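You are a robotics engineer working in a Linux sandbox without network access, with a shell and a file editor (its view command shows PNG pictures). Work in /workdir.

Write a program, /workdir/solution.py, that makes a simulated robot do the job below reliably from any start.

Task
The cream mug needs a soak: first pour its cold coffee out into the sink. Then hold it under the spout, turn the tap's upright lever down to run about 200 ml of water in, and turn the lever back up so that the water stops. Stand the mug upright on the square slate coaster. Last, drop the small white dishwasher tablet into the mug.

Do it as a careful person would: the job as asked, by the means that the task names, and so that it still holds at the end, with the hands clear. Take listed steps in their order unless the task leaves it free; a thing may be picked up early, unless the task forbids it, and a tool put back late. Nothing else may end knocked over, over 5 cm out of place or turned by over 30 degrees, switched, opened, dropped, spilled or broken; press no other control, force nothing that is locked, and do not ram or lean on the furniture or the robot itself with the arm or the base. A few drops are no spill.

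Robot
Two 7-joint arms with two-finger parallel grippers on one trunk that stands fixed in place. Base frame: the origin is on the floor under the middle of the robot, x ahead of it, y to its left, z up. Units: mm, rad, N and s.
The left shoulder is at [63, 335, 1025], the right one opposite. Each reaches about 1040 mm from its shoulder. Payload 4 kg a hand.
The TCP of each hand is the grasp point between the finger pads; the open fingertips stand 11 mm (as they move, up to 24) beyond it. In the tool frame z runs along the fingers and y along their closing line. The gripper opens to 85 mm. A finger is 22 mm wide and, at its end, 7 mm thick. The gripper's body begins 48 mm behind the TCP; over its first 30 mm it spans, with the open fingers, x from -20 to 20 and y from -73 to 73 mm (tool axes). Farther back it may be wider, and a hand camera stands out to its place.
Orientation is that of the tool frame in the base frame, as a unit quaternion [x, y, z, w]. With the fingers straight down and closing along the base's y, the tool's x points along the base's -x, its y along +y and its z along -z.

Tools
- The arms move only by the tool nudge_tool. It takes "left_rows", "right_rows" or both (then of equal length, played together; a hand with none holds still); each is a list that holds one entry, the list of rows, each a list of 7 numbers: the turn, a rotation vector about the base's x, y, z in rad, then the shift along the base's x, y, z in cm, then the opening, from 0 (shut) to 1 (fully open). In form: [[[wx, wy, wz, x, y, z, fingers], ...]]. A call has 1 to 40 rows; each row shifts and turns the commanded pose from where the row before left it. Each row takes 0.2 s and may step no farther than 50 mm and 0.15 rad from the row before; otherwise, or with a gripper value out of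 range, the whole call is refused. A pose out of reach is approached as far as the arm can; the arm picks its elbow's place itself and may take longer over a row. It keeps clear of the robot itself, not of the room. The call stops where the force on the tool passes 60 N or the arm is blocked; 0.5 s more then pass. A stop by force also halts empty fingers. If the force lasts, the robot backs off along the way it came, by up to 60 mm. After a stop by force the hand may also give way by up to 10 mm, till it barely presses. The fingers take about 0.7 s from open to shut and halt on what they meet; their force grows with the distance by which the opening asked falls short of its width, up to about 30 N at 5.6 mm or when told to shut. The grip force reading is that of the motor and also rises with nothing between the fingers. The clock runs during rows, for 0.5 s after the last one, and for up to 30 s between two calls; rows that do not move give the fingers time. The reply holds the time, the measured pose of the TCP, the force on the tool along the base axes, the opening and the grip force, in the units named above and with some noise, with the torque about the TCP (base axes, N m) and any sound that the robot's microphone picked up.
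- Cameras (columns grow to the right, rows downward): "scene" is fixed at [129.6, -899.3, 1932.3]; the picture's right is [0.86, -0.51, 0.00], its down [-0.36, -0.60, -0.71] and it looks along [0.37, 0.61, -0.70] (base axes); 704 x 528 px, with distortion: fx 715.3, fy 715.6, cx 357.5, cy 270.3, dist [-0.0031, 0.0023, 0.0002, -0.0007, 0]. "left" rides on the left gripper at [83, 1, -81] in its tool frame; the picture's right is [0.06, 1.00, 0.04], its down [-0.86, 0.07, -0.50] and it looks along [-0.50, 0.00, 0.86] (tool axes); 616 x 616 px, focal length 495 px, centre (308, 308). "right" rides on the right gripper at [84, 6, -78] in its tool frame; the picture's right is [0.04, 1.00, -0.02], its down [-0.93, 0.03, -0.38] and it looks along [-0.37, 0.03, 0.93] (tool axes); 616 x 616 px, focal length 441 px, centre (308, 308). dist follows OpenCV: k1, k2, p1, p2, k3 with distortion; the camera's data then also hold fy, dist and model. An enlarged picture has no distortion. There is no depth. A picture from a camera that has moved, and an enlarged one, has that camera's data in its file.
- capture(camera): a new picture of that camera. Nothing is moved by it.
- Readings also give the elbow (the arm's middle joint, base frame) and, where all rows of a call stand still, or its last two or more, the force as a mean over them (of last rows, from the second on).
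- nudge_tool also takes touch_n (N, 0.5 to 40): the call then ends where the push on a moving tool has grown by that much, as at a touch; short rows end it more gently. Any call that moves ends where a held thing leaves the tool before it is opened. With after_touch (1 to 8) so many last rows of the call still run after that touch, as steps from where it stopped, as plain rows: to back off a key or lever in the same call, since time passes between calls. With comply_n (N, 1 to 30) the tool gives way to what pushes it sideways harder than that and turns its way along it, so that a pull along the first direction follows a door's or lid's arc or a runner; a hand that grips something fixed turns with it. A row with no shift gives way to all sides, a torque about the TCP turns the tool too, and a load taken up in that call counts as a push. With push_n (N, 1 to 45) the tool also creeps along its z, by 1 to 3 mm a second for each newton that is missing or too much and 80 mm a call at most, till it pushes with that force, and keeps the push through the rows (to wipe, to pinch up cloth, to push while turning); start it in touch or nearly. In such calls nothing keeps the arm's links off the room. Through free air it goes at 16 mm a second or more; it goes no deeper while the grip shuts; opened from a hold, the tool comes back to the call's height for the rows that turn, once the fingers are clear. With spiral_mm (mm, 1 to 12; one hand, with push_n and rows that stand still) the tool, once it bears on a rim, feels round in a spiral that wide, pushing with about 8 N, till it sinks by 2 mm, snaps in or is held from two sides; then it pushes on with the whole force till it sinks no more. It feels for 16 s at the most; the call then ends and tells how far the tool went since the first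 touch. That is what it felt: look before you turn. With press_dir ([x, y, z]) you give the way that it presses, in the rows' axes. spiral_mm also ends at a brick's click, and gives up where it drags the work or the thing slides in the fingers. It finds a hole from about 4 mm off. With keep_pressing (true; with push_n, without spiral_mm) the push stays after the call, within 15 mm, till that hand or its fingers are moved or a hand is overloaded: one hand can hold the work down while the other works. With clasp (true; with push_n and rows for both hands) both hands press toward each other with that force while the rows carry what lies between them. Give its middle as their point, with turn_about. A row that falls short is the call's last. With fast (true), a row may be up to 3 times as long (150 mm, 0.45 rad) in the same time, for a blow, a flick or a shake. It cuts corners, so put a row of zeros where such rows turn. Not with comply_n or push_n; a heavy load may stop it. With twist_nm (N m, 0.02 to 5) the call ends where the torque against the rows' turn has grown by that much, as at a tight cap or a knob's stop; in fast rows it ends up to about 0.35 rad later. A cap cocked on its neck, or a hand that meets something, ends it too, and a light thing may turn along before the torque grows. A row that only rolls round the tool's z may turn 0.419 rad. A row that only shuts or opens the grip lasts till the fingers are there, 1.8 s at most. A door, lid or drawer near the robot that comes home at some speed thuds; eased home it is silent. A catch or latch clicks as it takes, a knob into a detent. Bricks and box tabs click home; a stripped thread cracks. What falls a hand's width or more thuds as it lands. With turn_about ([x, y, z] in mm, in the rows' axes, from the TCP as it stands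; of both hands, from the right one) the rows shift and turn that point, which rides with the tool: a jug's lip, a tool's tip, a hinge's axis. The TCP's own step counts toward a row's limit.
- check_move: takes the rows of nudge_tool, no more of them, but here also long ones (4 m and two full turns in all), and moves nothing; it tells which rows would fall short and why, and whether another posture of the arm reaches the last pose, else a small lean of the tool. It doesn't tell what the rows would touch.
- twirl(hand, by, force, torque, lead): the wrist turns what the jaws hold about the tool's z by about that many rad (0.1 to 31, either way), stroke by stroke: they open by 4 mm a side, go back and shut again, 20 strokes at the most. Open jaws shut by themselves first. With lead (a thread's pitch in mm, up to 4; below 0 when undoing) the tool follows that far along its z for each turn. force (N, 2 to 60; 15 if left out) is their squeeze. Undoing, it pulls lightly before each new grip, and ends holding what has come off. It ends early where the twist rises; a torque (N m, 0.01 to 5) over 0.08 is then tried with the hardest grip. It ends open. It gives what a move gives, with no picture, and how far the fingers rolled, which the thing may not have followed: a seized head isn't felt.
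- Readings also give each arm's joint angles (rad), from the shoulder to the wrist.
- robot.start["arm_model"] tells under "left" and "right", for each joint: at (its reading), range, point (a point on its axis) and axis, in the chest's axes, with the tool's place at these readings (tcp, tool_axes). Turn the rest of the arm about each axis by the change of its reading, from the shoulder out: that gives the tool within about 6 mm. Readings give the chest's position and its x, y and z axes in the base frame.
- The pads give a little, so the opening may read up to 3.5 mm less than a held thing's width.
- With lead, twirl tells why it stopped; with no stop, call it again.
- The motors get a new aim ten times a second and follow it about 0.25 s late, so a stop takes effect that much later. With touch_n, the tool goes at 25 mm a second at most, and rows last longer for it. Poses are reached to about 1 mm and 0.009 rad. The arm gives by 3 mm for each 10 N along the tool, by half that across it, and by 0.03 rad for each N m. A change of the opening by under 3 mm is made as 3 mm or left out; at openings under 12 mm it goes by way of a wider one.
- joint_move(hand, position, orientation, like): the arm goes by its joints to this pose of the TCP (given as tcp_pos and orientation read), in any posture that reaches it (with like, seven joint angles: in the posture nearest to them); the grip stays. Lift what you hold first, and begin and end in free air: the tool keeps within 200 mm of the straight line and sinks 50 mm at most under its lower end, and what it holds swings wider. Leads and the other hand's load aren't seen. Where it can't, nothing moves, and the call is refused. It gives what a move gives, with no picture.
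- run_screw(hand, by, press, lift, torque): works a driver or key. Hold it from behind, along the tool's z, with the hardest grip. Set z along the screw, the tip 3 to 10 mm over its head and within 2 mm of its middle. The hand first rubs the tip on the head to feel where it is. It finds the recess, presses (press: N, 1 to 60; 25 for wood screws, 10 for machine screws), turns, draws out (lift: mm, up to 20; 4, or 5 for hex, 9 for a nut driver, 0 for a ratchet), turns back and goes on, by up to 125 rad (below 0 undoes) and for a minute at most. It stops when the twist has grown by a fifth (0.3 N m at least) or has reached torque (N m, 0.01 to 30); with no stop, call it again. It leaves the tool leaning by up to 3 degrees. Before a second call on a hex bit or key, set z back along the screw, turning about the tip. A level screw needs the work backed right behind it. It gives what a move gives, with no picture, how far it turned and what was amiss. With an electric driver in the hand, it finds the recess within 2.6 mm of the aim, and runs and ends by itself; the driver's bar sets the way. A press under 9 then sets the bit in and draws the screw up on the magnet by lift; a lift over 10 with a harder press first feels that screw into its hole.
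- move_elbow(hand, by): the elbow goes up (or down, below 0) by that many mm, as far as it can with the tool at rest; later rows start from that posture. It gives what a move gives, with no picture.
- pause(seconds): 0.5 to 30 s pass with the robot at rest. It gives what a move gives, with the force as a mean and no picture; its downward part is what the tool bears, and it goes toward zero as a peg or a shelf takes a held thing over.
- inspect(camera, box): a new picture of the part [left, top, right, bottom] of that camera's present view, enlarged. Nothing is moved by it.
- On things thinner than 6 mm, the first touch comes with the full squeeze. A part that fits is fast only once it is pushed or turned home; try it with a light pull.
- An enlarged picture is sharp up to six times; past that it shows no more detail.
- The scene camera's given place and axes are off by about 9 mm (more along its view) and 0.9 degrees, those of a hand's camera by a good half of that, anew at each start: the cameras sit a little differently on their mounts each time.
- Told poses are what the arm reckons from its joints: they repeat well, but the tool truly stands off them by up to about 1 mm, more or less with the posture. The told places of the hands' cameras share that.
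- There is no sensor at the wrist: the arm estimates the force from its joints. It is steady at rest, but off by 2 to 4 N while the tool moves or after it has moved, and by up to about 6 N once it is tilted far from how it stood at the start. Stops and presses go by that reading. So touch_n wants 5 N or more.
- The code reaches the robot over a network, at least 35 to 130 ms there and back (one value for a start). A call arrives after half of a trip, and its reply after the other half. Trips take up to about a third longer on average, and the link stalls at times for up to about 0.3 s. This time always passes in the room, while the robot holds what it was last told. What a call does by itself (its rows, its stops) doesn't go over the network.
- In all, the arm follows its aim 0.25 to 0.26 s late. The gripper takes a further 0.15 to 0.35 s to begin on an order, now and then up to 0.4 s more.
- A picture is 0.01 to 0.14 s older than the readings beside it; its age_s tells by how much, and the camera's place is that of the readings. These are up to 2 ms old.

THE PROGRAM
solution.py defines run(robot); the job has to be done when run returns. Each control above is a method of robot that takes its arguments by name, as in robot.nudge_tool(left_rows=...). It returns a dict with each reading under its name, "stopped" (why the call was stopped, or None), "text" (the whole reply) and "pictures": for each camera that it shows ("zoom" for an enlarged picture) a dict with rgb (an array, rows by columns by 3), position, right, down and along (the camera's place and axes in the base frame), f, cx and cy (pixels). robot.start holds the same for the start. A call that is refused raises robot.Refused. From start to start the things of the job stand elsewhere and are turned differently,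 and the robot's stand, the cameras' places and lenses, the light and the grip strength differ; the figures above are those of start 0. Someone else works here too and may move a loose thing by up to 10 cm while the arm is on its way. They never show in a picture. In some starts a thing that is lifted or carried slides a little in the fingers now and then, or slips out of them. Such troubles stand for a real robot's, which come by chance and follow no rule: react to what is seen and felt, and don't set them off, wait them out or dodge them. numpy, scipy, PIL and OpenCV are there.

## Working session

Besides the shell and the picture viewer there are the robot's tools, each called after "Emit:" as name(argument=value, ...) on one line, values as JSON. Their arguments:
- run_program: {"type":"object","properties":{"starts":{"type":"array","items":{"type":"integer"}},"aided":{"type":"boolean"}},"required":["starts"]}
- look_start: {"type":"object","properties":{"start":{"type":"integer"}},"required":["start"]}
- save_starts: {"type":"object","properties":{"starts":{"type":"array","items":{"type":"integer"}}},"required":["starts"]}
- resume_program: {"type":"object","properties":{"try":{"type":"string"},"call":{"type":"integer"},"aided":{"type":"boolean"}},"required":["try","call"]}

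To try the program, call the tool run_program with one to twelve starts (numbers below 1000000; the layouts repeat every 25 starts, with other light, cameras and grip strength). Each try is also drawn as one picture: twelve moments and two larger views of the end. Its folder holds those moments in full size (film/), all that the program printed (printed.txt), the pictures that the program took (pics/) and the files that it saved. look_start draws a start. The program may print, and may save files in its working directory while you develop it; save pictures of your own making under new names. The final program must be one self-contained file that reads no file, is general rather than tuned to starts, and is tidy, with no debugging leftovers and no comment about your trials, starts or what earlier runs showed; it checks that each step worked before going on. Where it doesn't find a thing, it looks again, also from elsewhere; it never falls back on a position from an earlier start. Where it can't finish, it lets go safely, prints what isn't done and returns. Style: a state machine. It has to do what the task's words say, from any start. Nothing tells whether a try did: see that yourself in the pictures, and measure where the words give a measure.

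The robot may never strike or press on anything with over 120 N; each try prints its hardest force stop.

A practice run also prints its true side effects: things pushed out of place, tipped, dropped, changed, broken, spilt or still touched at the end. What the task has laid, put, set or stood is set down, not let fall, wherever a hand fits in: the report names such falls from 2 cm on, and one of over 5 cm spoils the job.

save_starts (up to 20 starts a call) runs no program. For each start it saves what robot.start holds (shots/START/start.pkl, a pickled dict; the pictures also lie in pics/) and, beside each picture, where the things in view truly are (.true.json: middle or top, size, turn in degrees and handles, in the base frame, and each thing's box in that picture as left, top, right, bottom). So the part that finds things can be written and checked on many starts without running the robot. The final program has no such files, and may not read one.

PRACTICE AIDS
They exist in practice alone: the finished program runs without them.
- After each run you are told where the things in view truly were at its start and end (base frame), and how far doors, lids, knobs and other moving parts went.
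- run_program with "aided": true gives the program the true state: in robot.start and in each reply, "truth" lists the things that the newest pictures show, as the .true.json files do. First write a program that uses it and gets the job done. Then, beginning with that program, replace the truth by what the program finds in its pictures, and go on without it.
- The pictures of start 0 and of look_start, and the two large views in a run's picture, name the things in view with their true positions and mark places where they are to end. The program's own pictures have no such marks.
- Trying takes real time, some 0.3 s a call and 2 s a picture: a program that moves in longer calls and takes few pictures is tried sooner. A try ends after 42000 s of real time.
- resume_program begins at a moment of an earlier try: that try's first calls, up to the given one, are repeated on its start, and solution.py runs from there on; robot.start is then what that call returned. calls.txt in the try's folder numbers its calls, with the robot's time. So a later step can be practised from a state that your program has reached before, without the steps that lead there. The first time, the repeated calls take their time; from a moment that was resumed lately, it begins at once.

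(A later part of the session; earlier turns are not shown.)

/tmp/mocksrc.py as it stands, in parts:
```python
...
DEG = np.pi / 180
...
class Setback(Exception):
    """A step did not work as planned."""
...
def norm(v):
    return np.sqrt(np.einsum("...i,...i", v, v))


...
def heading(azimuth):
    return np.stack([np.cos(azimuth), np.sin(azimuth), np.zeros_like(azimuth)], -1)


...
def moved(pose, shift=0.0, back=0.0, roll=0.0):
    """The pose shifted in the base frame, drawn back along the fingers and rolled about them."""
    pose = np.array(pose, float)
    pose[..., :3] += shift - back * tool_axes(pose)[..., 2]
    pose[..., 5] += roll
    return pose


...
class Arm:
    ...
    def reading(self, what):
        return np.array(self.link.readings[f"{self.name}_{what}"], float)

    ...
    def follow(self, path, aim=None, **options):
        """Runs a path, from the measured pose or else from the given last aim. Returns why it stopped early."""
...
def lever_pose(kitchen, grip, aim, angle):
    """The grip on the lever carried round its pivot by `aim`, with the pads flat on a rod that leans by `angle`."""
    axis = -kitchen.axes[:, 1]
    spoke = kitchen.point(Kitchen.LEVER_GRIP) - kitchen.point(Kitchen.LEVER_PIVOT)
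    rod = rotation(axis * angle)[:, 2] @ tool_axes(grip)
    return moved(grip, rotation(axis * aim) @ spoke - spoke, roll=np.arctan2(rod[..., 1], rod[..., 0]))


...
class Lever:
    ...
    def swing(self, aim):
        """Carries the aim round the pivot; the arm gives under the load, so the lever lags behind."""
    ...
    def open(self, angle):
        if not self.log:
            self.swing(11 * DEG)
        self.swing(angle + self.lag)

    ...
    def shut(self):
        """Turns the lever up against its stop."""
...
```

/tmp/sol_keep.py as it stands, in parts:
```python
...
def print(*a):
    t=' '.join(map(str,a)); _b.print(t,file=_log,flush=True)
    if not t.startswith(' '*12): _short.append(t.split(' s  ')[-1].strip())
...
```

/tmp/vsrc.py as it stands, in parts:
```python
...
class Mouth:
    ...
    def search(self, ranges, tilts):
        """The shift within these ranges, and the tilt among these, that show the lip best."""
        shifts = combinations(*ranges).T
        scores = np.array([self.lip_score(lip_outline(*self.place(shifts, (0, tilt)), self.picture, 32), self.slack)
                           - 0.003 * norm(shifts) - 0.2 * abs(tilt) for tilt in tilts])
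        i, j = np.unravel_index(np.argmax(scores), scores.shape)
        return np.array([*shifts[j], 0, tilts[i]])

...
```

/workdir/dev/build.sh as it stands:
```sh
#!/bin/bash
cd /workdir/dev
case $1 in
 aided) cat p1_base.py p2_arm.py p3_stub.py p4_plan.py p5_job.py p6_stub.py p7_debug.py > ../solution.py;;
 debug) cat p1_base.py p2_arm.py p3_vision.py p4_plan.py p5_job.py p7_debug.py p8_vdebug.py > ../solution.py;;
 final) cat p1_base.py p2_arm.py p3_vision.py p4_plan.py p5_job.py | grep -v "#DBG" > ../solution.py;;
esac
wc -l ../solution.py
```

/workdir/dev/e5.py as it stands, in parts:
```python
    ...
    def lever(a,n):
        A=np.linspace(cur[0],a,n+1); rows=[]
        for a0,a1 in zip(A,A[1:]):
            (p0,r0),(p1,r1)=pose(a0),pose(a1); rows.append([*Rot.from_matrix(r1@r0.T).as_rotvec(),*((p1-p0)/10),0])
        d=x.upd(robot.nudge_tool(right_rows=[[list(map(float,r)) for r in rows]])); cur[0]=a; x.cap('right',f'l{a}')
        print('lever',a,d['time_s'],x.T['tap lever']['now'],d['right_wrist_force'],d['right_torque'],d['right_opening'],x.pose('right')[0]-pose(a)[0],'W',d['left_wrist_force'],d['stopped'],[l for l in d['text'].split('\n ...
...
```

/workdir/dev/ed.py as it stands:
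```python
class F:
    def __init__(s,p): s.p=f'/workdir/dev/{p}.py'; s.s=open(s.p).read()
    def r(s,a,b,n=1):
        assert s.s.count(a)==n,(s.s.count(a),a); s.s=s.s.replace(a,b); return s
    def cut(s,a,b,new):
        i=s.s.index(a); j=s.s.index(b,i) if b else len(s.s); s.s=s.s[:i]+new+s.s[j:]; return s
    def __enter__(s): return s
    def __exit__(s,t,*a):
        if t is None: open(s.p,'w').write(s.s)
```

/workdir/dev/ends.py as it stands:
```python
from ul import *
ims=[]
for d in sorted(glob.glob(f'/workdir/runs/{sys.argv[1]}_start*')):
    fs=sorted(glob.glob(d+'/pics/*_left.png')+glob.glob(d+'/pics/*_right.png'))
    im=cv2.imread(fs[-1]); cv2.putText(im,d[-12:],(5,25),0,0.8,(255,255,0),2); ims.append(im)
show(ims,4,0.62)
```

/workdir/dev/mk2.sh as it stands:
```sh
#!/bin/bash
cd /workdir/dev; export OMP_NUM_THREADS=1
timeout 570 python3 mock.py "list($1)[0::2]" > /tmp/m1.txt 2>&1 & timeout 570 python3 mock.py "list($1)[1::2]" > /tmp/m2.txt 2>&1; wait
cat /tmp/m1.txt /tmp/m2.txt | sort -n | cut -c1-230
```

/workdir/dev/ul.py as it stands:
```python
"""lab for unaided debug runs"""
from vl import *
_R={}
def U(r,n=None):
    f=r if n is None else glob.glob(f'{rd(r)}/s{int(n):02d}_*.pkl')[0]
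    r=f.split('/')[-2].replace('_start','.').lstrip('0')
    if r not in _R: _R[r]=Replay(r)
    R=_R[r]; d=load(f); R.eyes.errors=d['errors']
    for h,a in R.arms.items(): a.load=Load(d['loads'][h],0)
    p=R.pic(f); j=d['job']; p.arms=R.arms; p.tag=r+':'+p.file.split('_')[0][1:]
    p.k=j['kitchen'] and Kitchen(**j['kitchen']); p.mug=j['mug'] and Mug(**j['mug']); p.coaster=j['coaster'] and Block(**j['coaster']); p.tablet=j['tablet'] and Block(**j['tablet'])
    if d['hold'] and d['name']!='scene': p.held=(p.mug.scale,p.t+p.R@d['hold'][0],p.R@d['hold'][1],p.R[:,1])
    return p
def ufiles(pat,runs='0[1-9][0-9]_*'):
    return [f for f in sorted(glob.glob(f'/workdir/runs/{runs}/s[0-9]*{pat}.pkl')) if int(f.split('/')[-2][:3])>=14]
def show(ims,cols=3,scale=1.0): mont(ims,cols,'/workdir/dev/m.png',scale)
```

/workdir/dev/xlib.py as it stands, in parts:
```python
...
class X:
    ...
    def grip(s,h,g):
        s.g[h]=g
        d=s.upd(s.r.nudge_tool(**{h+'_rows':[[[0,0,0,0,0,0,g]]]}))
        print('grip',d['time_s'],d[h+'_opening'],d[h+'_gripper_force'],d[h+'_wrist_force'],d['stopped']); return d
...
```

```bash
cd /workdir; awk '/ FILL/{f=1} f' runs/042_start164/log.txt | grep -v "snap" | head -110 | cut -c1-170
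```

```text
 125.8 s  FILL
            under the spout: left #0/30 at [33.  2. 34.] az -13 pitch 19 err 0.4 q [ 0.4  0.9 -0.1  1.6 -0.5 -0.7  0.4]
               . inside 0.92 0.7 [ -0.1   0.6 -10.6] [ 0.1 -2.4] 5 -0.12
          the mug holds 0 ml
            to the lever: right #0/12 at [ 114. -165.  196.] az 40 pitch 0 err 0.9 q [-0.5  1.4 -1.5  1.3  0.2 -0.   1.2]
               . inside 0.92 0.68 [-0. -0.  0.] [-0.  -0.1] 5 -0.12
            swing t 184.1 aim 11.0 angle 7.1 F [19.8 -8.7 -0.9] w 12.1
            swing t 185.1 aim 18.9 angle 14.0 F [ 19.  -10.6   1.4] w 12.1
               . inside 0.9 0.79 [-0.1 -0.5  0. ] [-0.   0.2] 24 0.17
               . inside 0.91 0.76 [0.  0.  0.1] [-0.2 -0.1] 74 0.23
            swing t 192.1 aim -2.8 angle 3.3 F [-28.2   2.   -0.8] w 11.2
            swing t 192.8 aim -5.8 angle 0.3 F [-27.8   1.5   0.4] w 11.7
            swing t 193.6 aim -7.4 angle -0.4 F [-33.9   0.3  -0.3] w 11.7
            swing t 194.3 aim -8.5 angle -0.5 F [-37.   -0.9  -0.2] w 11.7
            swing t 195.0 aim -9.4 angle -0.4 F [-36.8  -0.1   0.1] w 11.7
            swing t 195.8 aim -10.3 angle -0.5 F [-37.1   0.7  -0.9] w 11.7
            swing t 196.5 aim -11.2 angle -0.4 F [-38.    0.5  -0.8] w 11.7
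            swing t 197.3 aim -12.0 angle -0.5 F [-38.4   0.7  -1.1] w 11.7
            swing t 198.0 aim -12.9 angle -0.5 F [-37.9   0.5  -1.1] w 11.7
            swing t 198.8 aim -13.7 angle -0.6 F [-37.5   1.1  -0.8] w 11.7
            swing t 199.5 aim -14.6 angle -0.4 F [-38.4   0.5   0.2] w 11.7
            swing t 200.5 ease aim 0 angle 0.2 F [-13.9   0.3   0.7] w 11.7
            flow 125 swept 1.623
               . inside 0.92 0.81 [ 0.3  0.2 -0.2] [0.2 0.2] 174 0.19
          the mug holds 174 ml
               . inside 0.92 0.81 [-0.1 -0.   0.1] [-0.  0.] 174 0.19
            swing t 203.4 aim 11.8 angle 7.9 F [ 19.2 -11.2   1.7] w 11.2
               . inside 0.9 0.83 [ 0.3 -0.1 -0.1] [ 0.1 -0.1] 185 0.18
            swing t 206.3 aim -1.9 angle 3.8 F [-26.7   2.4  -0.6] w 11.2
            swing t 207.1 aim -4.9 angle 0.4 F [-28.9   2.6   0.6] w 11.2
            swing t 207.8 aim -6.5 angle 0.0 F [-36.7   0.   -0.2] w 11.7
            swing t 208.6 aim -7.5 angle 0.1 F [-21.3   8.6  -0.7] w 14.7
            swing t 209.3 aim -9.1 angle -0.7 F [-17.3  10.3  -1.1] w 12.3
            !! 210.6 nudge_tool stopped in row 1 (right hand): the held thing left the tool; the commanded pose is now the measured one
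            swing t 211.7 aim -1.2 angle 4.6 F [23.9 17.5  3. ] w 8.4
            !! 212.9 nudge_tool stops so far: 1
            !! 212.9 nudge_tool stopped in row 1 (right hand): the arm was blocked (hand on something outside); the commanded pose is now the measured one
            flow 125 swept 0.341
               . inside 0.91 0.83 [-0.4 -0.5 -0. ] [-0.3 -0.4] 226 0.17
          the mug holds 226 ml
               . lever turn 4.6
          the lever is not quite upright
 217.1 s  RECOVER
            to the lever: right #2/12 at [ 114. -164.  209.] az 40 pitch 5 err 0.5 q [-0.1  0.9 -0.2  1.3 -1.9  0.7  2.3]
            swing t 237.5 aim -1.0 angle 3.3 F [-26.1   5.9   0.1] w 11.2
            swing t 238.2 aim -4.0 angle 0.7 F [-29.6  10.5   0.3] w 11.2
            swing t 239.0 aim -5.8 angle -0.7 F [-28.9   8.1  -1.2] w 11.7
            swing t 239.7 aim -7.1 angle -0.9 F [-37.6   5.2  -1.2] w 11.7
            swing t 240.5 aim -7.9 angle -0.9 F [-40.9   6.5  -1. ] w 11.2
            swing t 241.4 ease aim 0 angle -0.6 F [-11.8   3.1  -1.7] w 11.7
               . lever turn -0.2
 259.2 s  CARRY_MUG
               . inside 0.84 0.46 [-0.1 -0.1 -0.4] [0.4 0.3] 108 -0.02
 259.2 s  FILL
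            under the spout: left #0/30 at [33.  1. 46.] az -13 pitch 17 err 1.0 q [ 0.4  0.9 -0.1  1.6 -0.5 -0.7  0.4]
               . inside 0.9 0.47 [0.3 0.7 0.8] [-0.2 -0.1] 101 -0.06
          the mug holds 101 ml
 261.1 s  CARRY_MUG
               . inside 0.91 0.45 [ 0.  -0.2 -0.5] [-0.3 -0.1] 110 0.0
 261.1 s  POUR
            over the bowl: left #0/40 at [-51. -39.  65.] az -44 pitch 17 err 1.1 q [-0.   0.8 -0.5  1.8  0.4 -0.6  0.1]
               . inside 0.91 0.35 [-0.3  0.6 -0. ] [ 0.3 -0.1] 106 -0.03
               . inside 0.91 0.66 [ 0.3 -0.2  0.2] [-0.1  0.1] 6 -0.06
 280.3 s  CARRY_MUG
               . inside 0.9 0.65 [-0.  -0.  -0.3] [ 0.1 -0. ] 6 -0.07
 280.3 s  FILL
            under the spout: left #0/30 at [34.  2. 45.] az -13 pitch 16 err 0.9 q [ 0.4  0.9 -0.1  1.6 -0.5 -0.7  0.4]
               . inside 0.91 0.7 [-0.2 -0.1  0.1] [-0.1  0. ] 7 -0.02
          the mug holds 0 ml
            to the lever: right #0/12 at [ 114. -164.  197.] az 40 pitch 0 err 0.9 q [-0.5  1.4 -1.5  1.3  0.3 -0.   1. ]
               . inside 0.91 0.7 [0.  0.1 0.1] [ 0.1 -0.2] 5 -0.04
            swing t 309.3 aim 11.0 angle 7.3 F [19.2 -6.3  2.8] w 12.1
            swing t 310.3 aim 18.7 angle 14.0 F [20.3 -9.   3.5] w 12.1
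               . inside 0.89 0.74 [-0.1 -0.1 -0. ] [0.1 0.3] 25 -0.01
               . inside 0.9 0.69 [0.  0.1 0. ] [-0.  -0.2] 52 0.1
               . inside 0.89 0.7 [-0.   0.1 -0.1] [-0.4  0. ] 90 0.2
            swing t 318.8 aim -2.6 angle 3.4 F [-29.    3.    2.7] w 11.2
            swing t 319.6 aim -5.6 angle 0.7 F [-28.5   3.9   1.7] w 11.7
            swing t 320.3 aim -7.4 angle -0.3 F [-34.3   1.1   1.8] w 11.7
            swing t 321.1 aim -8.5 angle -0.5 F [-35.6  -0.5   2.6] w 11.7
            swing t 321.8 aim -9.4 angle -0.6 F [-35.7  -0.2   1.3] w 11.7
            swing t 322.6 aim -10.3 angle -0.5 F [-35.9   0.3   2.1] w 11.7
            swing t 323.3 aim -11.2 angle -0.6 F [-36.4   0.    2.8] w 11.7
            swing t 324.2 aim -12.1 angle -0.6 F [-37.4   1.5   2.6] w 11.7
            swing t 324.9 aim -13.0 angle -0.3 F [-37.7   1.5   3.1] w 11.7
            swing t 325.9 ease aim 0 angle 0.3 F [-12.6   0.6   2.7] w 11.7
            flow 102 swept 1.975
               . inside 0.91 0.81 [ 0.1 -0.   0.2] [0.4 0. ] 210 0.2
          the mug holds 210 ml
               . lever turn -0.7
               . inside 0.92 0.82 [-0.1  0.1  0.1] [-0.   0.1] 210 0.19
 330.5 s  CARRY_MUG
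               . inside 0.92 0.82 [-0.1 -0.1  0. ] [-0. -0.] 210 0.2
 330.5 s  SET_DOWN
               . coaster True [(14, 0.99, array([ -43., -410.,    6.])), (-3, 0.46, array([ -58., -438.,    6.])), (-5, 0.4, array([ -12., -412.,    6.]))]
               . tablet True [(18, 0.72, array([-195., -477.,   16.])), (18, 0.72, array([-195., -477.,   16.])), (10, 0.61, array([-197., -479.,   36.])), (9, 0.59, arra
            to stand the mug down: left #0/25 at [ -66. -270.  130.] az -31 pitch 17 err 1.0 q [ 0.8  0.9 -0.   1.3 -0.9 -0.4  0.7]
               . inside 0.92 0.79 [ 0.2 -0.2 -0.4] [-0.1 -0.2] 209 0.25
               . coaster True [(12, 0.97, array([ -42., -409.,    5.])), (-3, 0.46, array([ -58., -438.,    6.])), (-5, 0.47, array([ -13., -427.,    6.]))]
               . tablet True [(19, 0.74, array([-195., -477.,   16.])), (19, 0.74, array([-195., -477.,   16.])), (10, 0.6, array([-197., -479.,   36.])), (10, 0.6, array
            !! 361.3 nudge_tool stopped in row 11 (left hand): the force on the tool changed by as much as was asked; the commanded pose now lies on the row's line, as fa
               . mug True [(31, 0.87, array([ -65., -270.,    1.])), (-8, 0.32, array([ -92., -241.,    0.]))]
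 364.9 s  PICK_MUG
            to the mug: right #0/12 at [-189. -197.  156.] az -31 pitch 20 err 0.6 q [ 0.3  0.6 -0.8  1.9  1.7  1.6 -2.3]
               . mug True [(32, 0.88, array([ -66., -271.,    1.])), (-16, 0.23, array([ -94., -245.,   -0.]))]
               . mug True [(31, 0.88, array([ -66., -271.,    1.])), (-13, 0.23, array([ -92., -240.,    0.]))]
               . inside 0.92 0.8 [-0.  -0.2  2.2] [ 0.1 -1. ] 210 0.21
               . inside 0.92 0.81 [-0.1  0.1 -0.1] [0.  0.1] 210 0.21
               . inside 0.93 0.82 [ 0.2 -0.   0.3] [-0.1 -0.1] 210 0.24
 417.9 s  CARRY_MUG
```

```bash
cd /workdir; awk '/ FILL/{f=1} f' runs/042_start165/log.txt | grep -v "snap" | head -42 | cut -c1-190; echo ------; awk '/PICK_TABLET/{f=1} f' runs/042_start161/log.txt | cut -c1-190 | head -70; cd dev; python3 ends.py 042
```

```text
 132.6 s  FILL
            under the spout: left #0/40 at [32.  2. 20.] az -13 pitch 30 err 0.6 q [ 0.   0.9 -0.6  1.6 -0.9 -0.6  1.1]
               . inside 0.93 0.76 [-0.3  0.3 -0.4] [ 0.2 -0.1] 0 -0.07
          the mug holds 0 ml
            to the lever: right #0/8 at [  96. -147.  195.] az 31 pitch 0 err 1.0 q [-0.1  1.  -0.6  1.3  0.7 -0.6 -0.2]
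               . inside 0.91 0.71 [0. 0. 0.] [-0.3  0.2] 7 0.02
            swing t 157.1 aim 11.0 angle 7.4 F [ 16.  -11.1  -0.3] w 11.5
            swing t 158.1 aim 18.6 angle 14.8 F [ 17.1 -12.7   0.4] w 11.5
               . inside 0.9 0.8 [ 0.2 -0.3  0.2] [ 0.8 -0.1] 5 -0.11
               . inside 0.89 0.73 [-0.1  0.   0.2] [-0.6 -0.3] 63 0.16
               . inside 0.91 0.73 [ 0.1 -0.  -0.1] [0.1 0. ] 107 0.18
            swing t 165.7 aim -1.7 angle 3.0 F [-27.8   3.4   1.7] w 11.5
            swing t 166.4 aim -4.7 angle -0.3 F [-27.7   5.8   1.6] w 11.5
            swing t 167.2 aim -6.2 angle -0.7 F [-53.5  -1.8   0.7] w 11.5
            !! 168.3 nudge_tool stops so far: 1, the hardest at 71 N
            !! 168.3 nudge_tool stopped in row 1 (right hand): the force on the tool passed its limit at 71 N (the readings are from after the stop); the commanded pose is now the measured o
            swing t 169.0 aim -0.7 angle -0.9 F [-15.5  -3.    1.2] w 11.2
            swing t 169.8 aim -2.7 angle -1.1 F [-46.   -2.3  -0.4] w 11.2
            swing t 170.8 ease aim 0 angle -1.0 F [-18.7  -0.9   1.2] w 11.2
            flow 110 swept 1.864
               . inside 0.92 0.82 [-0.1  0.1 -0. ] [ 0.3 -0.2] 207 0.13
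          the mug holds 207 ml
               . lever turn 0.8
               . inside 0.92 0.82 [ 0.1 -0.2  0.3] [-0.1  0. ] 207 0.14
 175.3 s  CARRY_MUG
               . inside 0.92 0.83 [-0.   0.   0.1] [ 0. -0.] 207 0.13
 175.3 s  SET_DOWN
               . coaster True [(10, 0.93, array([  19., -440.,    6.])), (10, 0.92, array([  19., -440.,    6.])), (4, 0.71, array([  36., -443.,    6.]))]
               . tablet True [(21, 0.77, array([-177., -516.,   16.])), (21, 0.77, array([-177., -516.,   16.])), (13, 0.66, array([-177., -517.,   26.])), (13, 0.66, array([-177., -517.,   
            to stand the mug down: left #0/25 at [ -67. -269.  124.] az -36 pitch 30 err 0.8 q [ 0.4  0.9 -0.6  1.2 -1.5 -0.5  1.7]
               . inside 0.91 0.77 [0.  0.1 0.2] [-0.2 -0.4] 207 0.22
               . coaster True [(20, 0.97, array([  18., -440.,    6.])), (20, 0.97, array([  18., -440.,    6.])), (-9, 0.37, array([  17., -470.,    6.]))]
               . tablet True [(21, 0.77, array([-177., -516.,   16.])), (21, 0.77, array([-177., -516.,   16.])), (14, 0.67, array([-177., -517.,   26.])), (14, 0.67, array([-177., -517.,   
            !! 207.1 nudge_tool stopped in row 11 (left hand): the force on the tool changed by as much as was asked; the commanded pose now lies on the row's line, as far along as the tool 
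               . mug True [(29, 0.86, array([ -64., -271.,    1.])), (-13, 0.25, array([ -82., -243.,    0.]))]
 210.0 s  PICK_MUG
            to the mug: right #0/12 at [-207. -257.  156.] az -6 pitch 20 err 1.0 q [-2.  -0.3 -2.3  2.3 -0.5 -0.5  0. ]
               . mug True [(30, 0.86, array([ -64., -270.,    1.])), (-20, 0.18, array([ -34., -280.,    0.]))]
               . mug True [(29, 0.85, array([ -65., -270.,    2.])), (-23, 0.12, array([ -92., -278.,    1.]))]
               . inside 0.87 0.68 [ 0.7 -0.7  2. ] [ 0.6 -0.5] 207 0.2
               . inside 0.87 0.69 [-0.   0.2  0.2] [ 0.  -0.1] 207 0.21
               . inside 0.87 0.68 [-0.1  0.1  0.3] [-0.1  0.1] 207 0.23
------
 319.2 s  PICK_TABLET
            to the tablet: left #0/16 at [-215. -362.  173.] az -62 pitch 90 err 1.4 q [ 0.2  0.7 -0.3  0.6  0.2  1.8 -0.1]
               . snap 43 left pick_tablet
               . tablet True [(18, 0.78, array([-215., -361.,   16.])), (18, 0.78, array([-215., -361.,   16.])), (4, 0.48, array([-214., -366.,   26.])), (2, 0.44, array([-216., -365.,   26
               . snap 44 left pick_tablet
               . tablet True [(15, 0.71, array([-215., -361.,   16.])), (15, 0.71, array([-215., -361.,   16.])), (4, 0.5, array([-215., -366.,   36.])), (4, 0.5, array([-215., -366.,   36.]
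          the fingers shut to 0 mm, which is not the tablet's width
 333.0 s  RECOVER
 347.6 s  CHECK_MUG
            to a viewpoint: left #0/20 at [ 123. -270.  162.] az -36 pitch 50 err 0.9 q [-0.6  0.7 -0.7  1.1  0.6  0.8 -0.4]
               . snap 45 left check_mug-look_at
               . mug True [(24, 0.87, array([ 170., -309.,    5.])), (-6, 0.34, array([ 151., -313.,    6.]))]
               . inside 0.91 0.71 [-0. -0. -1.] [ 0. -0.] 193 0.27
 360.1 s  PICK_TABLET
            to the tablet: left #0/16 at [-214. -362.  173.] az -61 pitch 90 err 1.3 q [ 0.1  0.8 -0.7  0.6  0.5  1.9 -0.3]
               . snap 46 left pick_tablet
               . tablet True []
               . tablet False [(17, 0.75, array([-179., -282.,   16.])), (3, 0.45, array([-185., -289.,   36.])), (0, 0.4, array([-302., -449.,   36.])), (0, 0.39, array([-307., -446.,   26.
          the tablet is not where it was seen before
 366.1 s  PICK_TABLET
            to the tablet: left #0/16 at [-179. -281.  173.] az -65 pitch 90 err 1.3 q [-0.2  0.6 -0.8  0.9  0.5  1.7 -0.2]
               . snap 47 left pick_tablet
               . tablet True [(19, 0.81, array([-180., -281.,   16.])), (19, 0.81, array([-180., -281.,   16.])), (6, 0.54, array([-182., -288.,   26.])), (3, 0.47, array([-183., -286.,   26
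               . snap 48 left pick_tablet
               . tablet True [(17, 0.76, array([-179., -282.,   16.])), (17, 0.75, array([-179., -282.,   16.])), (7, 0.57, array([-177., -284.,   36.])), (7, 0.57, array([-177., -284.,   36
 378.8 s  DROP_TABLET
            !! 382.0 nudge_tool stopped in row 11 (left hand): the held thing left the tool; the commanded pose is now the measured one
          the left arm stopped: stopped in row 11 (left hand): the held thing left the tool; the commanded pose is now the measured one
 382.0 s  RECOVER
 396.4 s  CHECK_MUG
            to a viewpoint: left #0/20 at [ 123. -270.  162.] az -36 pitch 50 err 1.0 q [-0.6  0.7 -0.8  1.1  0.7  0.8 -0.4]
               . snap 49 left check_mug-look_at
               . mug True [(24, 0.87, array([ 170., -309.,    5.])), (-11, 0.21, array([ 151., -309.,    6.]))]
               . inside 0.91 0.71 [-0.  -0.  -0.7] [ 0. -0.] 193 0.27
 408.9 s  PICK_TABLET
               . snap 50 scene pick_tablet-locate
               . tablet False [(7, 0.55, array([ -82., -308.,   16.])), (7, 0.53, array([ -83., -313.,   26.])), (1, 0.42, array([-322., -411.,   26.])), (0, 0.39, array([-323., -416.,   36.
            to a viewpoint: left #0/20 at [-173. -303.  322.] az -19 pitch 40 err 0.8 q [ 0.   0.2 -0.7  1.3  1.   1.4 -1.3]
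               . snap 51 left pick_tablet-locate-scan-look_at
            to a viewpoint: left #0/20 at [-263. -284.  319.] az -30 pitch 50 err 0.7 q [-0.   0.1 -0.8  1.3  0.7  1.4 -1.1]
               . snap 52 left pick_tablet-locate-scan-look_at
            to a viewpoint: left #0/20 at [-195. -431.  321.] az -47 pitch 40 err 1.5 q [-0.   0.4 -0.8  1.2  0.9  1.1 -0.9]
               . snap 53 left pick_tablet-locate-scan-look_at
               . snap 54 scene pick_tablet-locate
               . tablet False [(50, 0.77, array([ -83., -308.,   16.])), (8, 0.62, array([-225., -726.,   16.])), (6, 0.43, array([-185., -727.,   26.])), (5, 0.5, array([-218., -717.,   26.
            to the tablet: left #0/16 at [-108. -279.  182.] az -50 pitch 75 err 1.1 q [-0.4  0.6 -0.9  1.1  0.5  1.4 -0.3]
               . snap 55 left pick_tablet
               . tablet True [(18, 0.83, array([ -83., -309.,   16.])), (18, 0.83, array([ -83., -309.,   16.])), (5, 0.52, array([ -86., -312.,   26.])), (4, 0.49, array([ -76., -316.,   36
               . snap 56 left pick_tablet
               . tablet True [(17, 0.76, array([ -82., -309.,   16.])), (17, 0.76, array([ -82., -309.,   16.])), (5, 0.53, array([ -83., -314.,   36.])), (5, 0.53, array([ -83., -314.,   36
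 432.2 s  DROP_TABLET
            over the mug: left #0/10 at [ 163. -305.  159.] az -36 pitch 55 err 1.3 q [-0.4  0.9 -0.7  0.7  0.7  1.1 -0.3]
               . snap 57 left drop_tablet-see_mug
               . snap 58 scene drop_tablet-see_mug
               . mug True [(26, 0.77, array([ 169., -308.,    7.])), (-15, 0.35, array([ 180., -316.,    6.]))]
 446.4 s  CHECK_MUG
            to a viewpoint: left #0/20 at [ 123. -270.  164.] az -36 pitch 50 err 1.2 q [-0.6  0.7 -0.8  1.1  0.7  0.8 -0.4]
               . snap 59 left check_mug-look_at
               . mug True [(25, 0.88, array([ 170., -309.,    5.])), (-11, 0.18, array([ 152., -301.,    6.]))]
               . inside 0.91 0.72 [-0.2 -0.  -0.8] [0. 0.] 214 0.25
The job is done.
               . kitchen [482.6 582.2 929.4] 48.977243065534736 1.0271865645115785
```

View /workdir/dev/m.png

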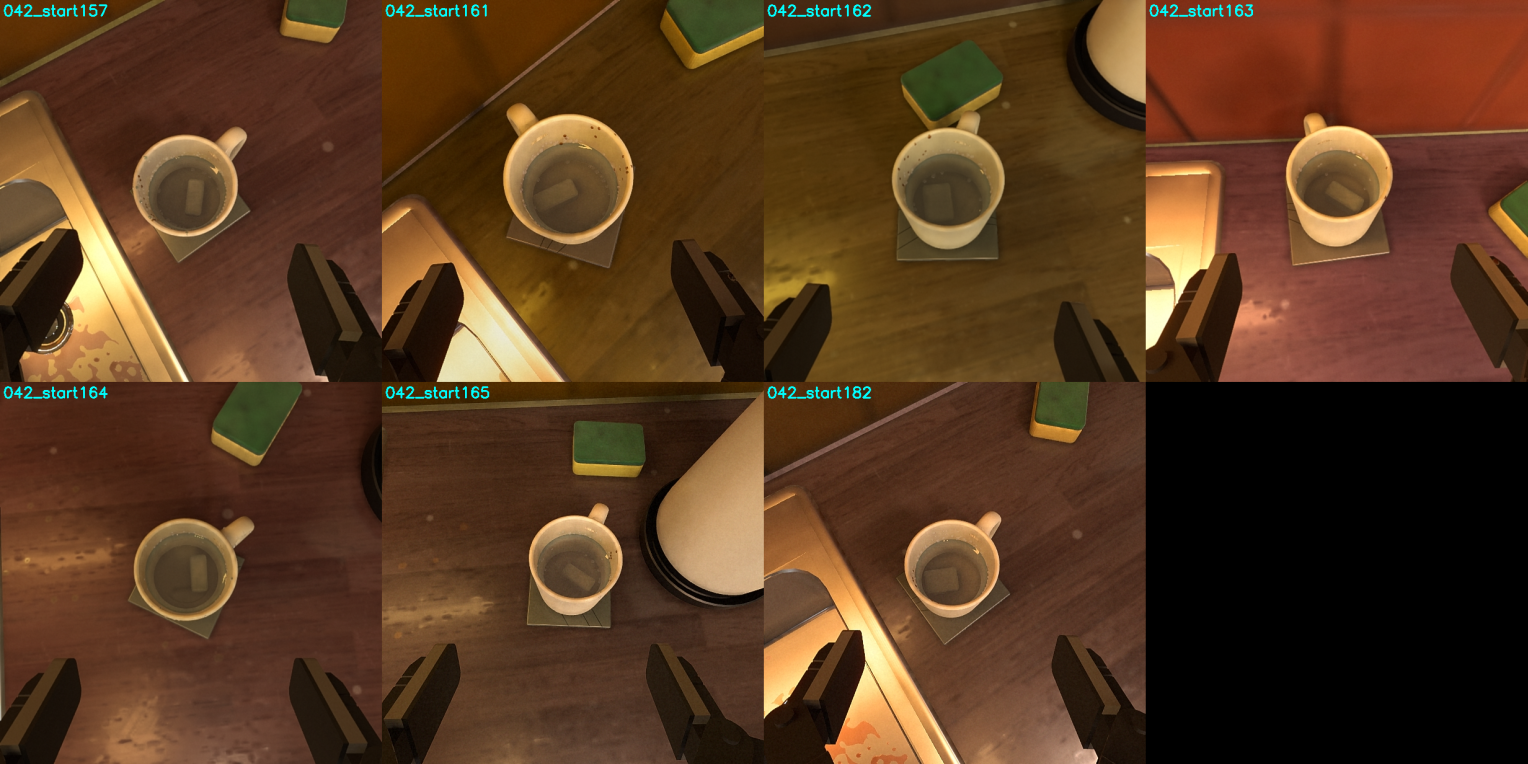

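```bash
cd /workdir/dev; cat > l1.py <<'EOF'
import glob,re,numpy as np
n=0;sv=0
for f in sorted(glob.glob('/workdir/runs/0[2-9][0-9]_*/log.txt')):
    if int(f.split('/')[-2][:3])<22: continue
    seq=[];drag=0
    for l in open(f):
        m=re.search(r'swing t (\S+) (ease )?aim (\S+) angle (\S+) F \[\s*(\S+)',l)
        if not m: continue
        aim,ang,F=float(m[3]),float(m[4]),float(m[5])
        if not m[2]:
            if F>0: drag=F; seq=[]
            else: seq.append((aim,ang,-F))
            continue
        n+=1
        for i in range(len(seq)):
            a,g,F=seq[i]; why=None
            if g<1 and F>drag+30: why='hard'
            if i:
                a0,g0,F0=seq[i-1]
                if g<1 and g0-g<0.1*(a0-a) and F-F0<1: why='slide'
            if why and i<len(seq)-1:
                print(f.split('/')[-2],why,'drag',drag,'at',i,seq[i],'end',len(seq)-1,seq[-1]); break
        seq=[]
print(n)
EOF
python3 l1.py
```

```text
025_start130 slide drag 28.3 at 5 (-13.4, -0.5, 43.4) end 6 (-14.4, -0.6, 44.2)
025_start133 slide drag 35.4 at 4 (-9.7, -0.8, 48.6) end 9 (-12.9, -1.1, 48.7)
026_start136 slide drag 27.4 at 5 (-11.5, -0.4, 45.8) end 6 (-11.9, -0.4, 47.0)
027_start145 slide drag 22.9 at 4 (-8.5, -0.4, 42.1) end 5 (-9.3, -0.4, 46.7)
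028_start149 slide drag 20.5 at 5 (-12.4, -0.4, 40.4) end 6 (-13.3, -0.4, 41.4)
028_start149 slide drag 20.1 at 5 (-11.6, -0.4, 39.1) end 6 (-12.6, -0.4, 41.5)
028_start155 slide drag 25.7 at 5 (-11.3, -0.3, 44.0) end 8 (-13.1, -0.4, 45.9)
028_start155 slide drag 27.1 at 5 (-11.3, -0.2, 43.7) end 9 (-13.6, -0.2, 46.2)
028_start172 slide drag 24.6 at 6 (-12.2, -0.3, 44.1) end 8 (-13.5, -0.4, 45.2)
042_start157 slide drag 26.3 at 7 (-12.9, -0.4, 43.8) end 10 (-14.7, -0.3, 44.2)
042_start157 slide drag 26.4 at 5 (-11.5, -0.1, 43.7) end 8 (-13.3, -0.3, 43.2)
042_start164 slide drag 19.0 at 4 (-9.4, -0.4, 36.8) end 10 (-14.6, -0.4, 38.4)
042_start164 slide drag 20.3 at 5 (-10.3, -0.5, 35.9) end 8 (-13.0, -0.3, 37.7)
042_start165 hard drag 17.1 at 2 (-6.2, -0.7, 53.5) end 4 (-2.7, -1.1, 46.0)
65
```

```bash
cd /workdir/dev; python3 - <<'EOF'
from ed import F
with F('p5_job') as f:
    f.cut("""        for _ in range(14):
            before, spare""","    def shut(self):",'''        for _ in range(14):
            before, force, spare = self.angle, self.force, 56 - norm(self.arm.reading("wrist_force"))
            if before < upright or (before < DEG and (spare < 4 or force > self.drag + 30)):
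                return
            step = min(0.8 * max(before, 0) + np.clip(spare / 20, 0.4, 2) * DEG, 3 * DEG)
            self.swing(self.aim - step)
            is_pressed = self.force > max(self.drag + 20, 34) or self.angle - self.aim > self.lag + 8 * DEG
            is_sliding = self.drag + 12 < self.force < force + 1    # along the pads: pushing on would gain nothing
            if self.angle < DEG and before - self.angle < 0.1 * step and (is_pressed or is_sliding):
                return

    def take_stock(self, aimed):
        """Goes on from where the lever stands now, and from where the rod has slid to along the pads."""
        self.aim, self.aimed, ahead = self.angle, aimed, heading(self.grip[3])
        slide = (self.arm.tcp - lever_pose(self.kitchen, self.grip, self.aim, 0.0)[:3]) @ ahead
        self.grip = moved(self.grip, slide * ahead)

    def ease(self):
        """Takes most of the push off the upright lever. A part stays, so that nothing draws it back."""
        eased = moved(self.aimed, 0.6 * (self.arm.tcp - self.aimed[:3]) * (1, 1, 0))
        self.arm.follow([np.array([(self.aimed + eased) / 2, eased])], aim=self.aimed)
        self.take_stock(eased)

''')
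    f.r("""            self.aim, self.aimed = self.angle, self.arm.pose
            raise Setback(f"the lever hand""","""            self.take_stock(self.arm.pose)
            raise Setback(f"the lever hand""")
EOF
./mk2.sh "(0,5,14)" 2>&1 | tail -4 | cut -c1-200; ./build.sh debug
```

```text
 250.5 s  CHECK_MUG
 252.5 s  PICK_TABLET
 265.2 s  DROP_TABLET
 281.8 s  CHECK_MUG
2642 ../solution.py
```

Emit:
run_program(starts=[164,165,166,167,168,169,170])

```text
start 164: the program ran to its end; ended at 364 s after 155 calls; force stops 0; side effects: none; picture: runs/043_start164/film.png
truly, at the start (base frame, mm): mug middle [551.0, -276.0, 958.0], turned -106.0 degrees; sink bowl middle [764.0, 21.0, 753.0], turned -89.0 degrees; slate coaster middle [729.0, -392.0, 914.0], turned 150.0 degrees; dishwasher tablet middle [577.0, -459.0, 919.0], turned -176.0 degrees
truly, at the end (base frame, mm): mug middle [743.0, -400.0, 964.0], turned -33.0 degrees; sink bowl middle [764.0, 21.0, 753.0], turned -89.0 degrees; slate coaster middle [729.0, -392.0, 914.0], turned 150.0 degrees; dishwasher tablet tray middle [532.0, -790.0, 921.0], turned -76.0 degrees
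truly, parts that move: tap spout turns from 0 (shut) to 60 (open) degrees: 0 at the start, 0 to 0 on the way, -0 at the end; kettle lid turns from 0 (shut) to 82 (open) degrees: -0 at the start, -0 to -0 on the way, -0 at the end; kettle switch turns from 0 (shut) to 14 (open) degrees: -0 at the start, -0 to -0 on the way, -0 at the end; tap lever turns from 0 (shut) to 40 (open) degrees: 0 at the start, 0 to 14.3 on the way, 0 at the end
364s SURVEY; PICK_MUG; CARRY_MUG; POUR; CARRY_MUG; FILL; the mug holds 0 ml; the mug holds 191 ml; CARRY_MUG; SET_DOWN; PICK_MUG; CARRY_MUG; SET_DOWN; CHECK_MUG; PICK_TABLET; DROP_TABLET; CHECK_MUG; The job is done.

start 165: the program ran to its end; ended at 365 s after 154 calls; force stops 0; side effects: none; picture: runs/043_start165/film.png
truly, at the start (base frame, mm): mug middle [563.0, -206.0, 964.0], turned -35.0 degrees; sink bowl middle [768.0, 95.0, 759.0], turned -84.0 degrees; slate coaster middle [830.0, -343.0, 920.0], turned 87.0 degrees; dishwasher tablet middle [644.0, -437.0, 925.0], turned 107.0 degrees
truly, at the end (base frame, mm): mug middle [847.0, -351.0, 970.0], turned -26.0 degrees; sink bowl middle [768.0, 95.0, 759.0], turned -84.0 degrees; slate coaster middle [830.0, -343.0, 920.0], turned 87.0 degrees; dishwasher tablet tray middle [600.0, -715.0, 927.0], turned -97.0 degrees
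truly, parts that move: tap spout turns from 0 (shut) to 60 (open) degrees: 0 at the start, 0 to 0 on the way, -0 at the end; soap pump slides from 0 (shut) to 14 (open) mm: -0 at the start, -0 to -0 on the way, -0 at the end; kettle lid turns from 0 (shut) to 82 (open) degrees: -0 at the start, -0 to -0 on the way, -0 at the end; tap lever turns from 0 (shut) to 40 (open) degrees: 0 at the start, 0 to 15.2 on the way, 0 at the end
365s SURVEY; PICK_MUG; CARRY_MUG; POUR; CARRY_MUG; FILL; the mug holds 0 ml; the mug holds 191 ml; CARRY_MUG; SET_DOWN; PICK_MUG; CARRY_MUG; SET_DOWN; CHECK_MUG; PICK_TABLET; DROP_TABLET; CHECK_MUG; The job is done.

start 166: the program ran to its end; ended at 364 s after 170 calls; force stops 0; side effects: none; picture: runs/043_start166/film.png
truly, at the start (base frame, mm): mug middle [786.0, -28.0, 948.0], turned 119.0 degrees; sink bowl middle [619.0, 436.0, 742.0], turned -49.0 degrees; slate coaster middle [873.0, 173.0, 903.0], turned -174.0 degrees; dishwasher tablet middle [904.0, 46.0, 908.0], turned -89.0 degrees
truly, at the end (base frame, mm): mug middle [857.0, 181.0, 954.0], turned 151.0 degrees; sink bowl middle [619.0, 436.0, 742.0], turned -49.0 degrees; slate coaster middle [874.0, 174.0, 903.0], turned -174.0 degrees
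truly, parts that move: tap spout turns from 0 (shut) to 60 (open) degrees: 0 at the start, 0 to 0 on the way, 0 at the end; kettle lid turns from 0 (shut) to 82 (open) degrees: -0 at the start, -0 to -0 on the way, -0 at the end; tap lever turns from 0 (shut) to 40 (open) degrees: 0 at the start, 0 to 14.8 on the way, 0 at the end; kettle switch turns from 0 (shut) to 14 (open) degrees: -0 at the start, -0 to -0 on the way, -0 at the end
364s SURVEY; PICK_MUG; CARRY_MUG; POUR; CARRY_MUG; SET_DOWN; FILL_STANDING; the hands can't reach spout and lever at once, so the mug stands under the spout; the mug holds 132 ml; FILL_STANDING; the hands can't reach spout and lever at once, so the mug stands under the spout; the mug holds 199 ml; PICK_MUG; CARRY_MUG; SET_DOWN; CHECK_MUG; PICK_TABLET; DROP_TABLET; CHECK_MUG; The job is done.

start 167: the program ran to its end; ended at 386 s after 168 calls; force stops 0; side effects: none; picture: runs/043_start167/film.png
truly, at the start (base frame, mm): mug middle [566.0, -257.0, 927.0], turned 34.0 degrees; sink bowl middle [777.0, 76.0, 728.0], turned -89.0 degrees; slate coaster middle [889.0, -359.0, 884.0], turned 119.0 degrees; dishwasher tablet middle [539.0, -529.0, 889.0], turned -171.0 degrees
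truly, at the end (base frame, mm): mug middle [906.0, -360.0, 933.0], turned 0.0 degrees; sink bowl middle [777.0, 76.0, 728.0], turned -89.0 degrees; slate coaster middle [888.0, -359.0, 884.0], turned 119.0 degrees; dishwasher tablet tray middle [562.0, -692.0, 891.0], turned -75.0 degrees
truly, parts that move: tap spout turns from 0 (shut) to 60 (open) degrees: 0 at the start, 0 to 0 on the way, -0 at the end; dishwasher power button slides from 0 (shut) to 2 (open) mm: -0 at the start, -0 to -0 on the way, -0 at the end; dishwasher program dial turns from 0 (shut) to 240 (open) degrees: 0 at the start, 0 to 0 on the way, 0 at the end; tap lever turns from 0 (shut) to 40 (open) degrees: 0 at the start, 0 to 14.9 on the way, 0 at the end; soap pump slides from 0 (shut) to 14 (open) mm: -0 at the start, -0 to -0 on the way, -0 at the end; kettle lid turns from 0 (shut) to 82 (open) degrees: -0 at the start, -0 to -0 on the way, -0 at the end; kettle switch turns from 0 (shut) to 14 (open) degrees: -0 at the start, -0 to -0 on the way, -0 at the end
386s SURVEY; PICK_MUG; CARRY_MUG; POUR; CARRY_MUG; FILL; the mug holds 0 ml; the mug holds 215 ml; CARRY_MUG; SET_DOWN; PICK_MUG; CARRY_MUG; SET_DOWN; CHECK_MUG; PICK_TABLET; DROP_TABLET; the right arm stopped: stopped in row 28 (right hand): the held thing left the tool; the commanded pose is now the measured one; RECOVER; CHECK_MUG; PICK_TABLET; DROP_TABLET; CHECK_MUG; The job is done.

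start 168: the program ran to its end; ended at 394 s after 182 calls; force stops 0; side effects: none; picture: runs/043_start168/film.png
truly, at the start (base frame, mm): mug middle [691.0, -454.0, 973.0], turned -162.0 degrees; sink bowl middle [758.0, 64.0, 764.0], turned -85.0 degrees; slate coaster middle [752.0, -251.0, 928.0], turned -54.0 degrees; dishwasher tablet middle [537.0, -262.0, 933.0], turned 34.0 degrees
truly, at the end (base frame, mm): mug middle [763.0, -270.0, 979.0], turned -65.0 degrees; sink bowl middle [758.0, 64.0, 764.0], turned -85.0 degrees; slate coaster middle [752.0, -250.0, 928.0], turned -54.0 degrees; dishwasher tablet tray middle [590.0, -776.0, 935.0], turned -86.0 degrees
truly, parts that move: tap spout turns from 0 (shut) to 60 (open) degrees: 0 at the start, 0 to 0 on the way, 0 at the end; kettle switch turns from 0 (shut) to 14 (open) degrees: -0 at the start, -0 to -0 on the way, -0 at the end; tap lever turns from 0 (shut) to 40 (open) degrees: 0 at the start, 0 to 16.2 on the way, 0 at the end
394s SURVEY; PICK_MUG; the mug slid in the fingers; PICK_MUG; CARRY_MUG; POUR; CARRY_MUG; SET_DOWN; PICK_MUG; CARRY_MUG; FILL; the mug holds 0 ml; the mug holds 208 ml; CARRY_MUG; SET_DOWN; CHECK_MUG; PICK_TABLET; the tablet is not where it was seen before; PICK_TABLET; the tablet is not where it was seen before; PICK_TABLET; DROP_TABLET; the right arm stopped: stopped in row 17 (right hand): the held thing left the tool; the commanded pose is now the measured one; RECOVER; CHECK_MUG; PICK_TABLET; DROP_TABLET; CHECK_MUG; The job is done.

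start 169: the program ran to its end; ended at 420 s after 179 calls; force stops 0; side effects: none; picture: runs/043_start169/film.png
truly, at the start (base frame, mm): mug middle [603.0, -405.0, 938.0], turned 79.0 degrees; sink bowl middle [735.0, 14.0, 737.0], turned -87.0 degrees; slate coaster middle [790.0, -301.0, 894.0], turned -61.0 degrees; dishwasher tablet middle [488.0, -468.0, 899.0], turned 63.0 degrees; tap spout middle [887.0, 21.0, 1157.0], turned to 0.0 degrees (shut 0.0, open 60.0); dishwasher tablet tray middle [546.0, -768.0, 901.0], turned -104.0 degrees
truly, at the end (base frame, mm): mug middle [809.0, -302.0, 944.0], turned -2.0 degrees; sink bowl middle [735.0, 14.0, 737.0], turned -87.0 degrees; slate coaster middle [790.0, -301.0, 894.0], turned -61.0 degrees
truly, parts that move: tap spout turns from 0 (shut) to 60 (open) degrees: 0 at the start, 0 to 0 on the way, 0 at the end; soap pump slides from 0 (shut) to 14 (open) mm: -0 at the start, -0 to -0 on the way, -0 at the end; tap lever turns from 0 (shut) to 40 (open) degrees: 0 at the start, 0 to 15.7 on the way, 0.1 at the end
420s SURVEY; PICK_MUG; CARRY_MUG; POUR; CARRY_MUG; SET_DOWN; PICK_MUG; CARRY_MUG; FILL; the mug holds 0 ml; the mug holds 194 ml; CARRY_MUG; SET_DOWN; PICK_MUG; CARRY_MUG; SET_DOWN; CHECK_MUG; PICK_TABLET; DROP_TABLET; CHECK_MUG; The job is done.

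start 170: the program ran to its end; ended at 343 s after 145 calls; force stops 0; side effects: none; picture: runs/043_start170/film.png
truly, at the start (base frame, mm): mug middle [619.0, -308.0, 941.0], turned -49.0 degrees; sink bowl middle [760.0, -66.0, 739.0], turned -97.0 degrees; slate coaster middle [732.0, -446.0, 897.0], turned -135.0 degrees; dishwasher tablet middle [665.0, -583.0, 902.0], turned 107.0 degrees
truly, at the end (base frame, mm): mug middle [739.0, -461.0, 947.0], turned -59.0 degrees; sink bowl middle [760.0, -66.0, 739.0], turned -97.0 degrees; slate coaster middle [730.0, -446.0, 897.0], turned -135.0 degrees; dishwasher tablet tray middle [446.0, -823.0, 904.0], turned -80.0 degrees
truly, parts that move: tap spout turns from 0 (shut) to 60 (open) degrees: 0 at the start, 0 to 0 on the way, -0 at the end; soap pump slides from 0 (shut) to 14 (open) mm: -0 at the start, -0 to -0 on the way, -0 at the end; tap lever turns from 0 (shut) to 40 (open) degrees: 0 at the start, 0 to 14.7 on the way, 0 at the end
343s SURVEY; PICK_MUG; CARRY_MUG; POUR; CARRY_MUG; FILL; the mug holds 0 ml; the mug holds 202 ml; CARRY_MUG; SET_DOWN; PICK_MUG; CARRY_MUG; SET_DOWN; CHECK_MUG; PICK_TABLET; DROP_TABLET; CHECK_MUG; The job is done.
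```

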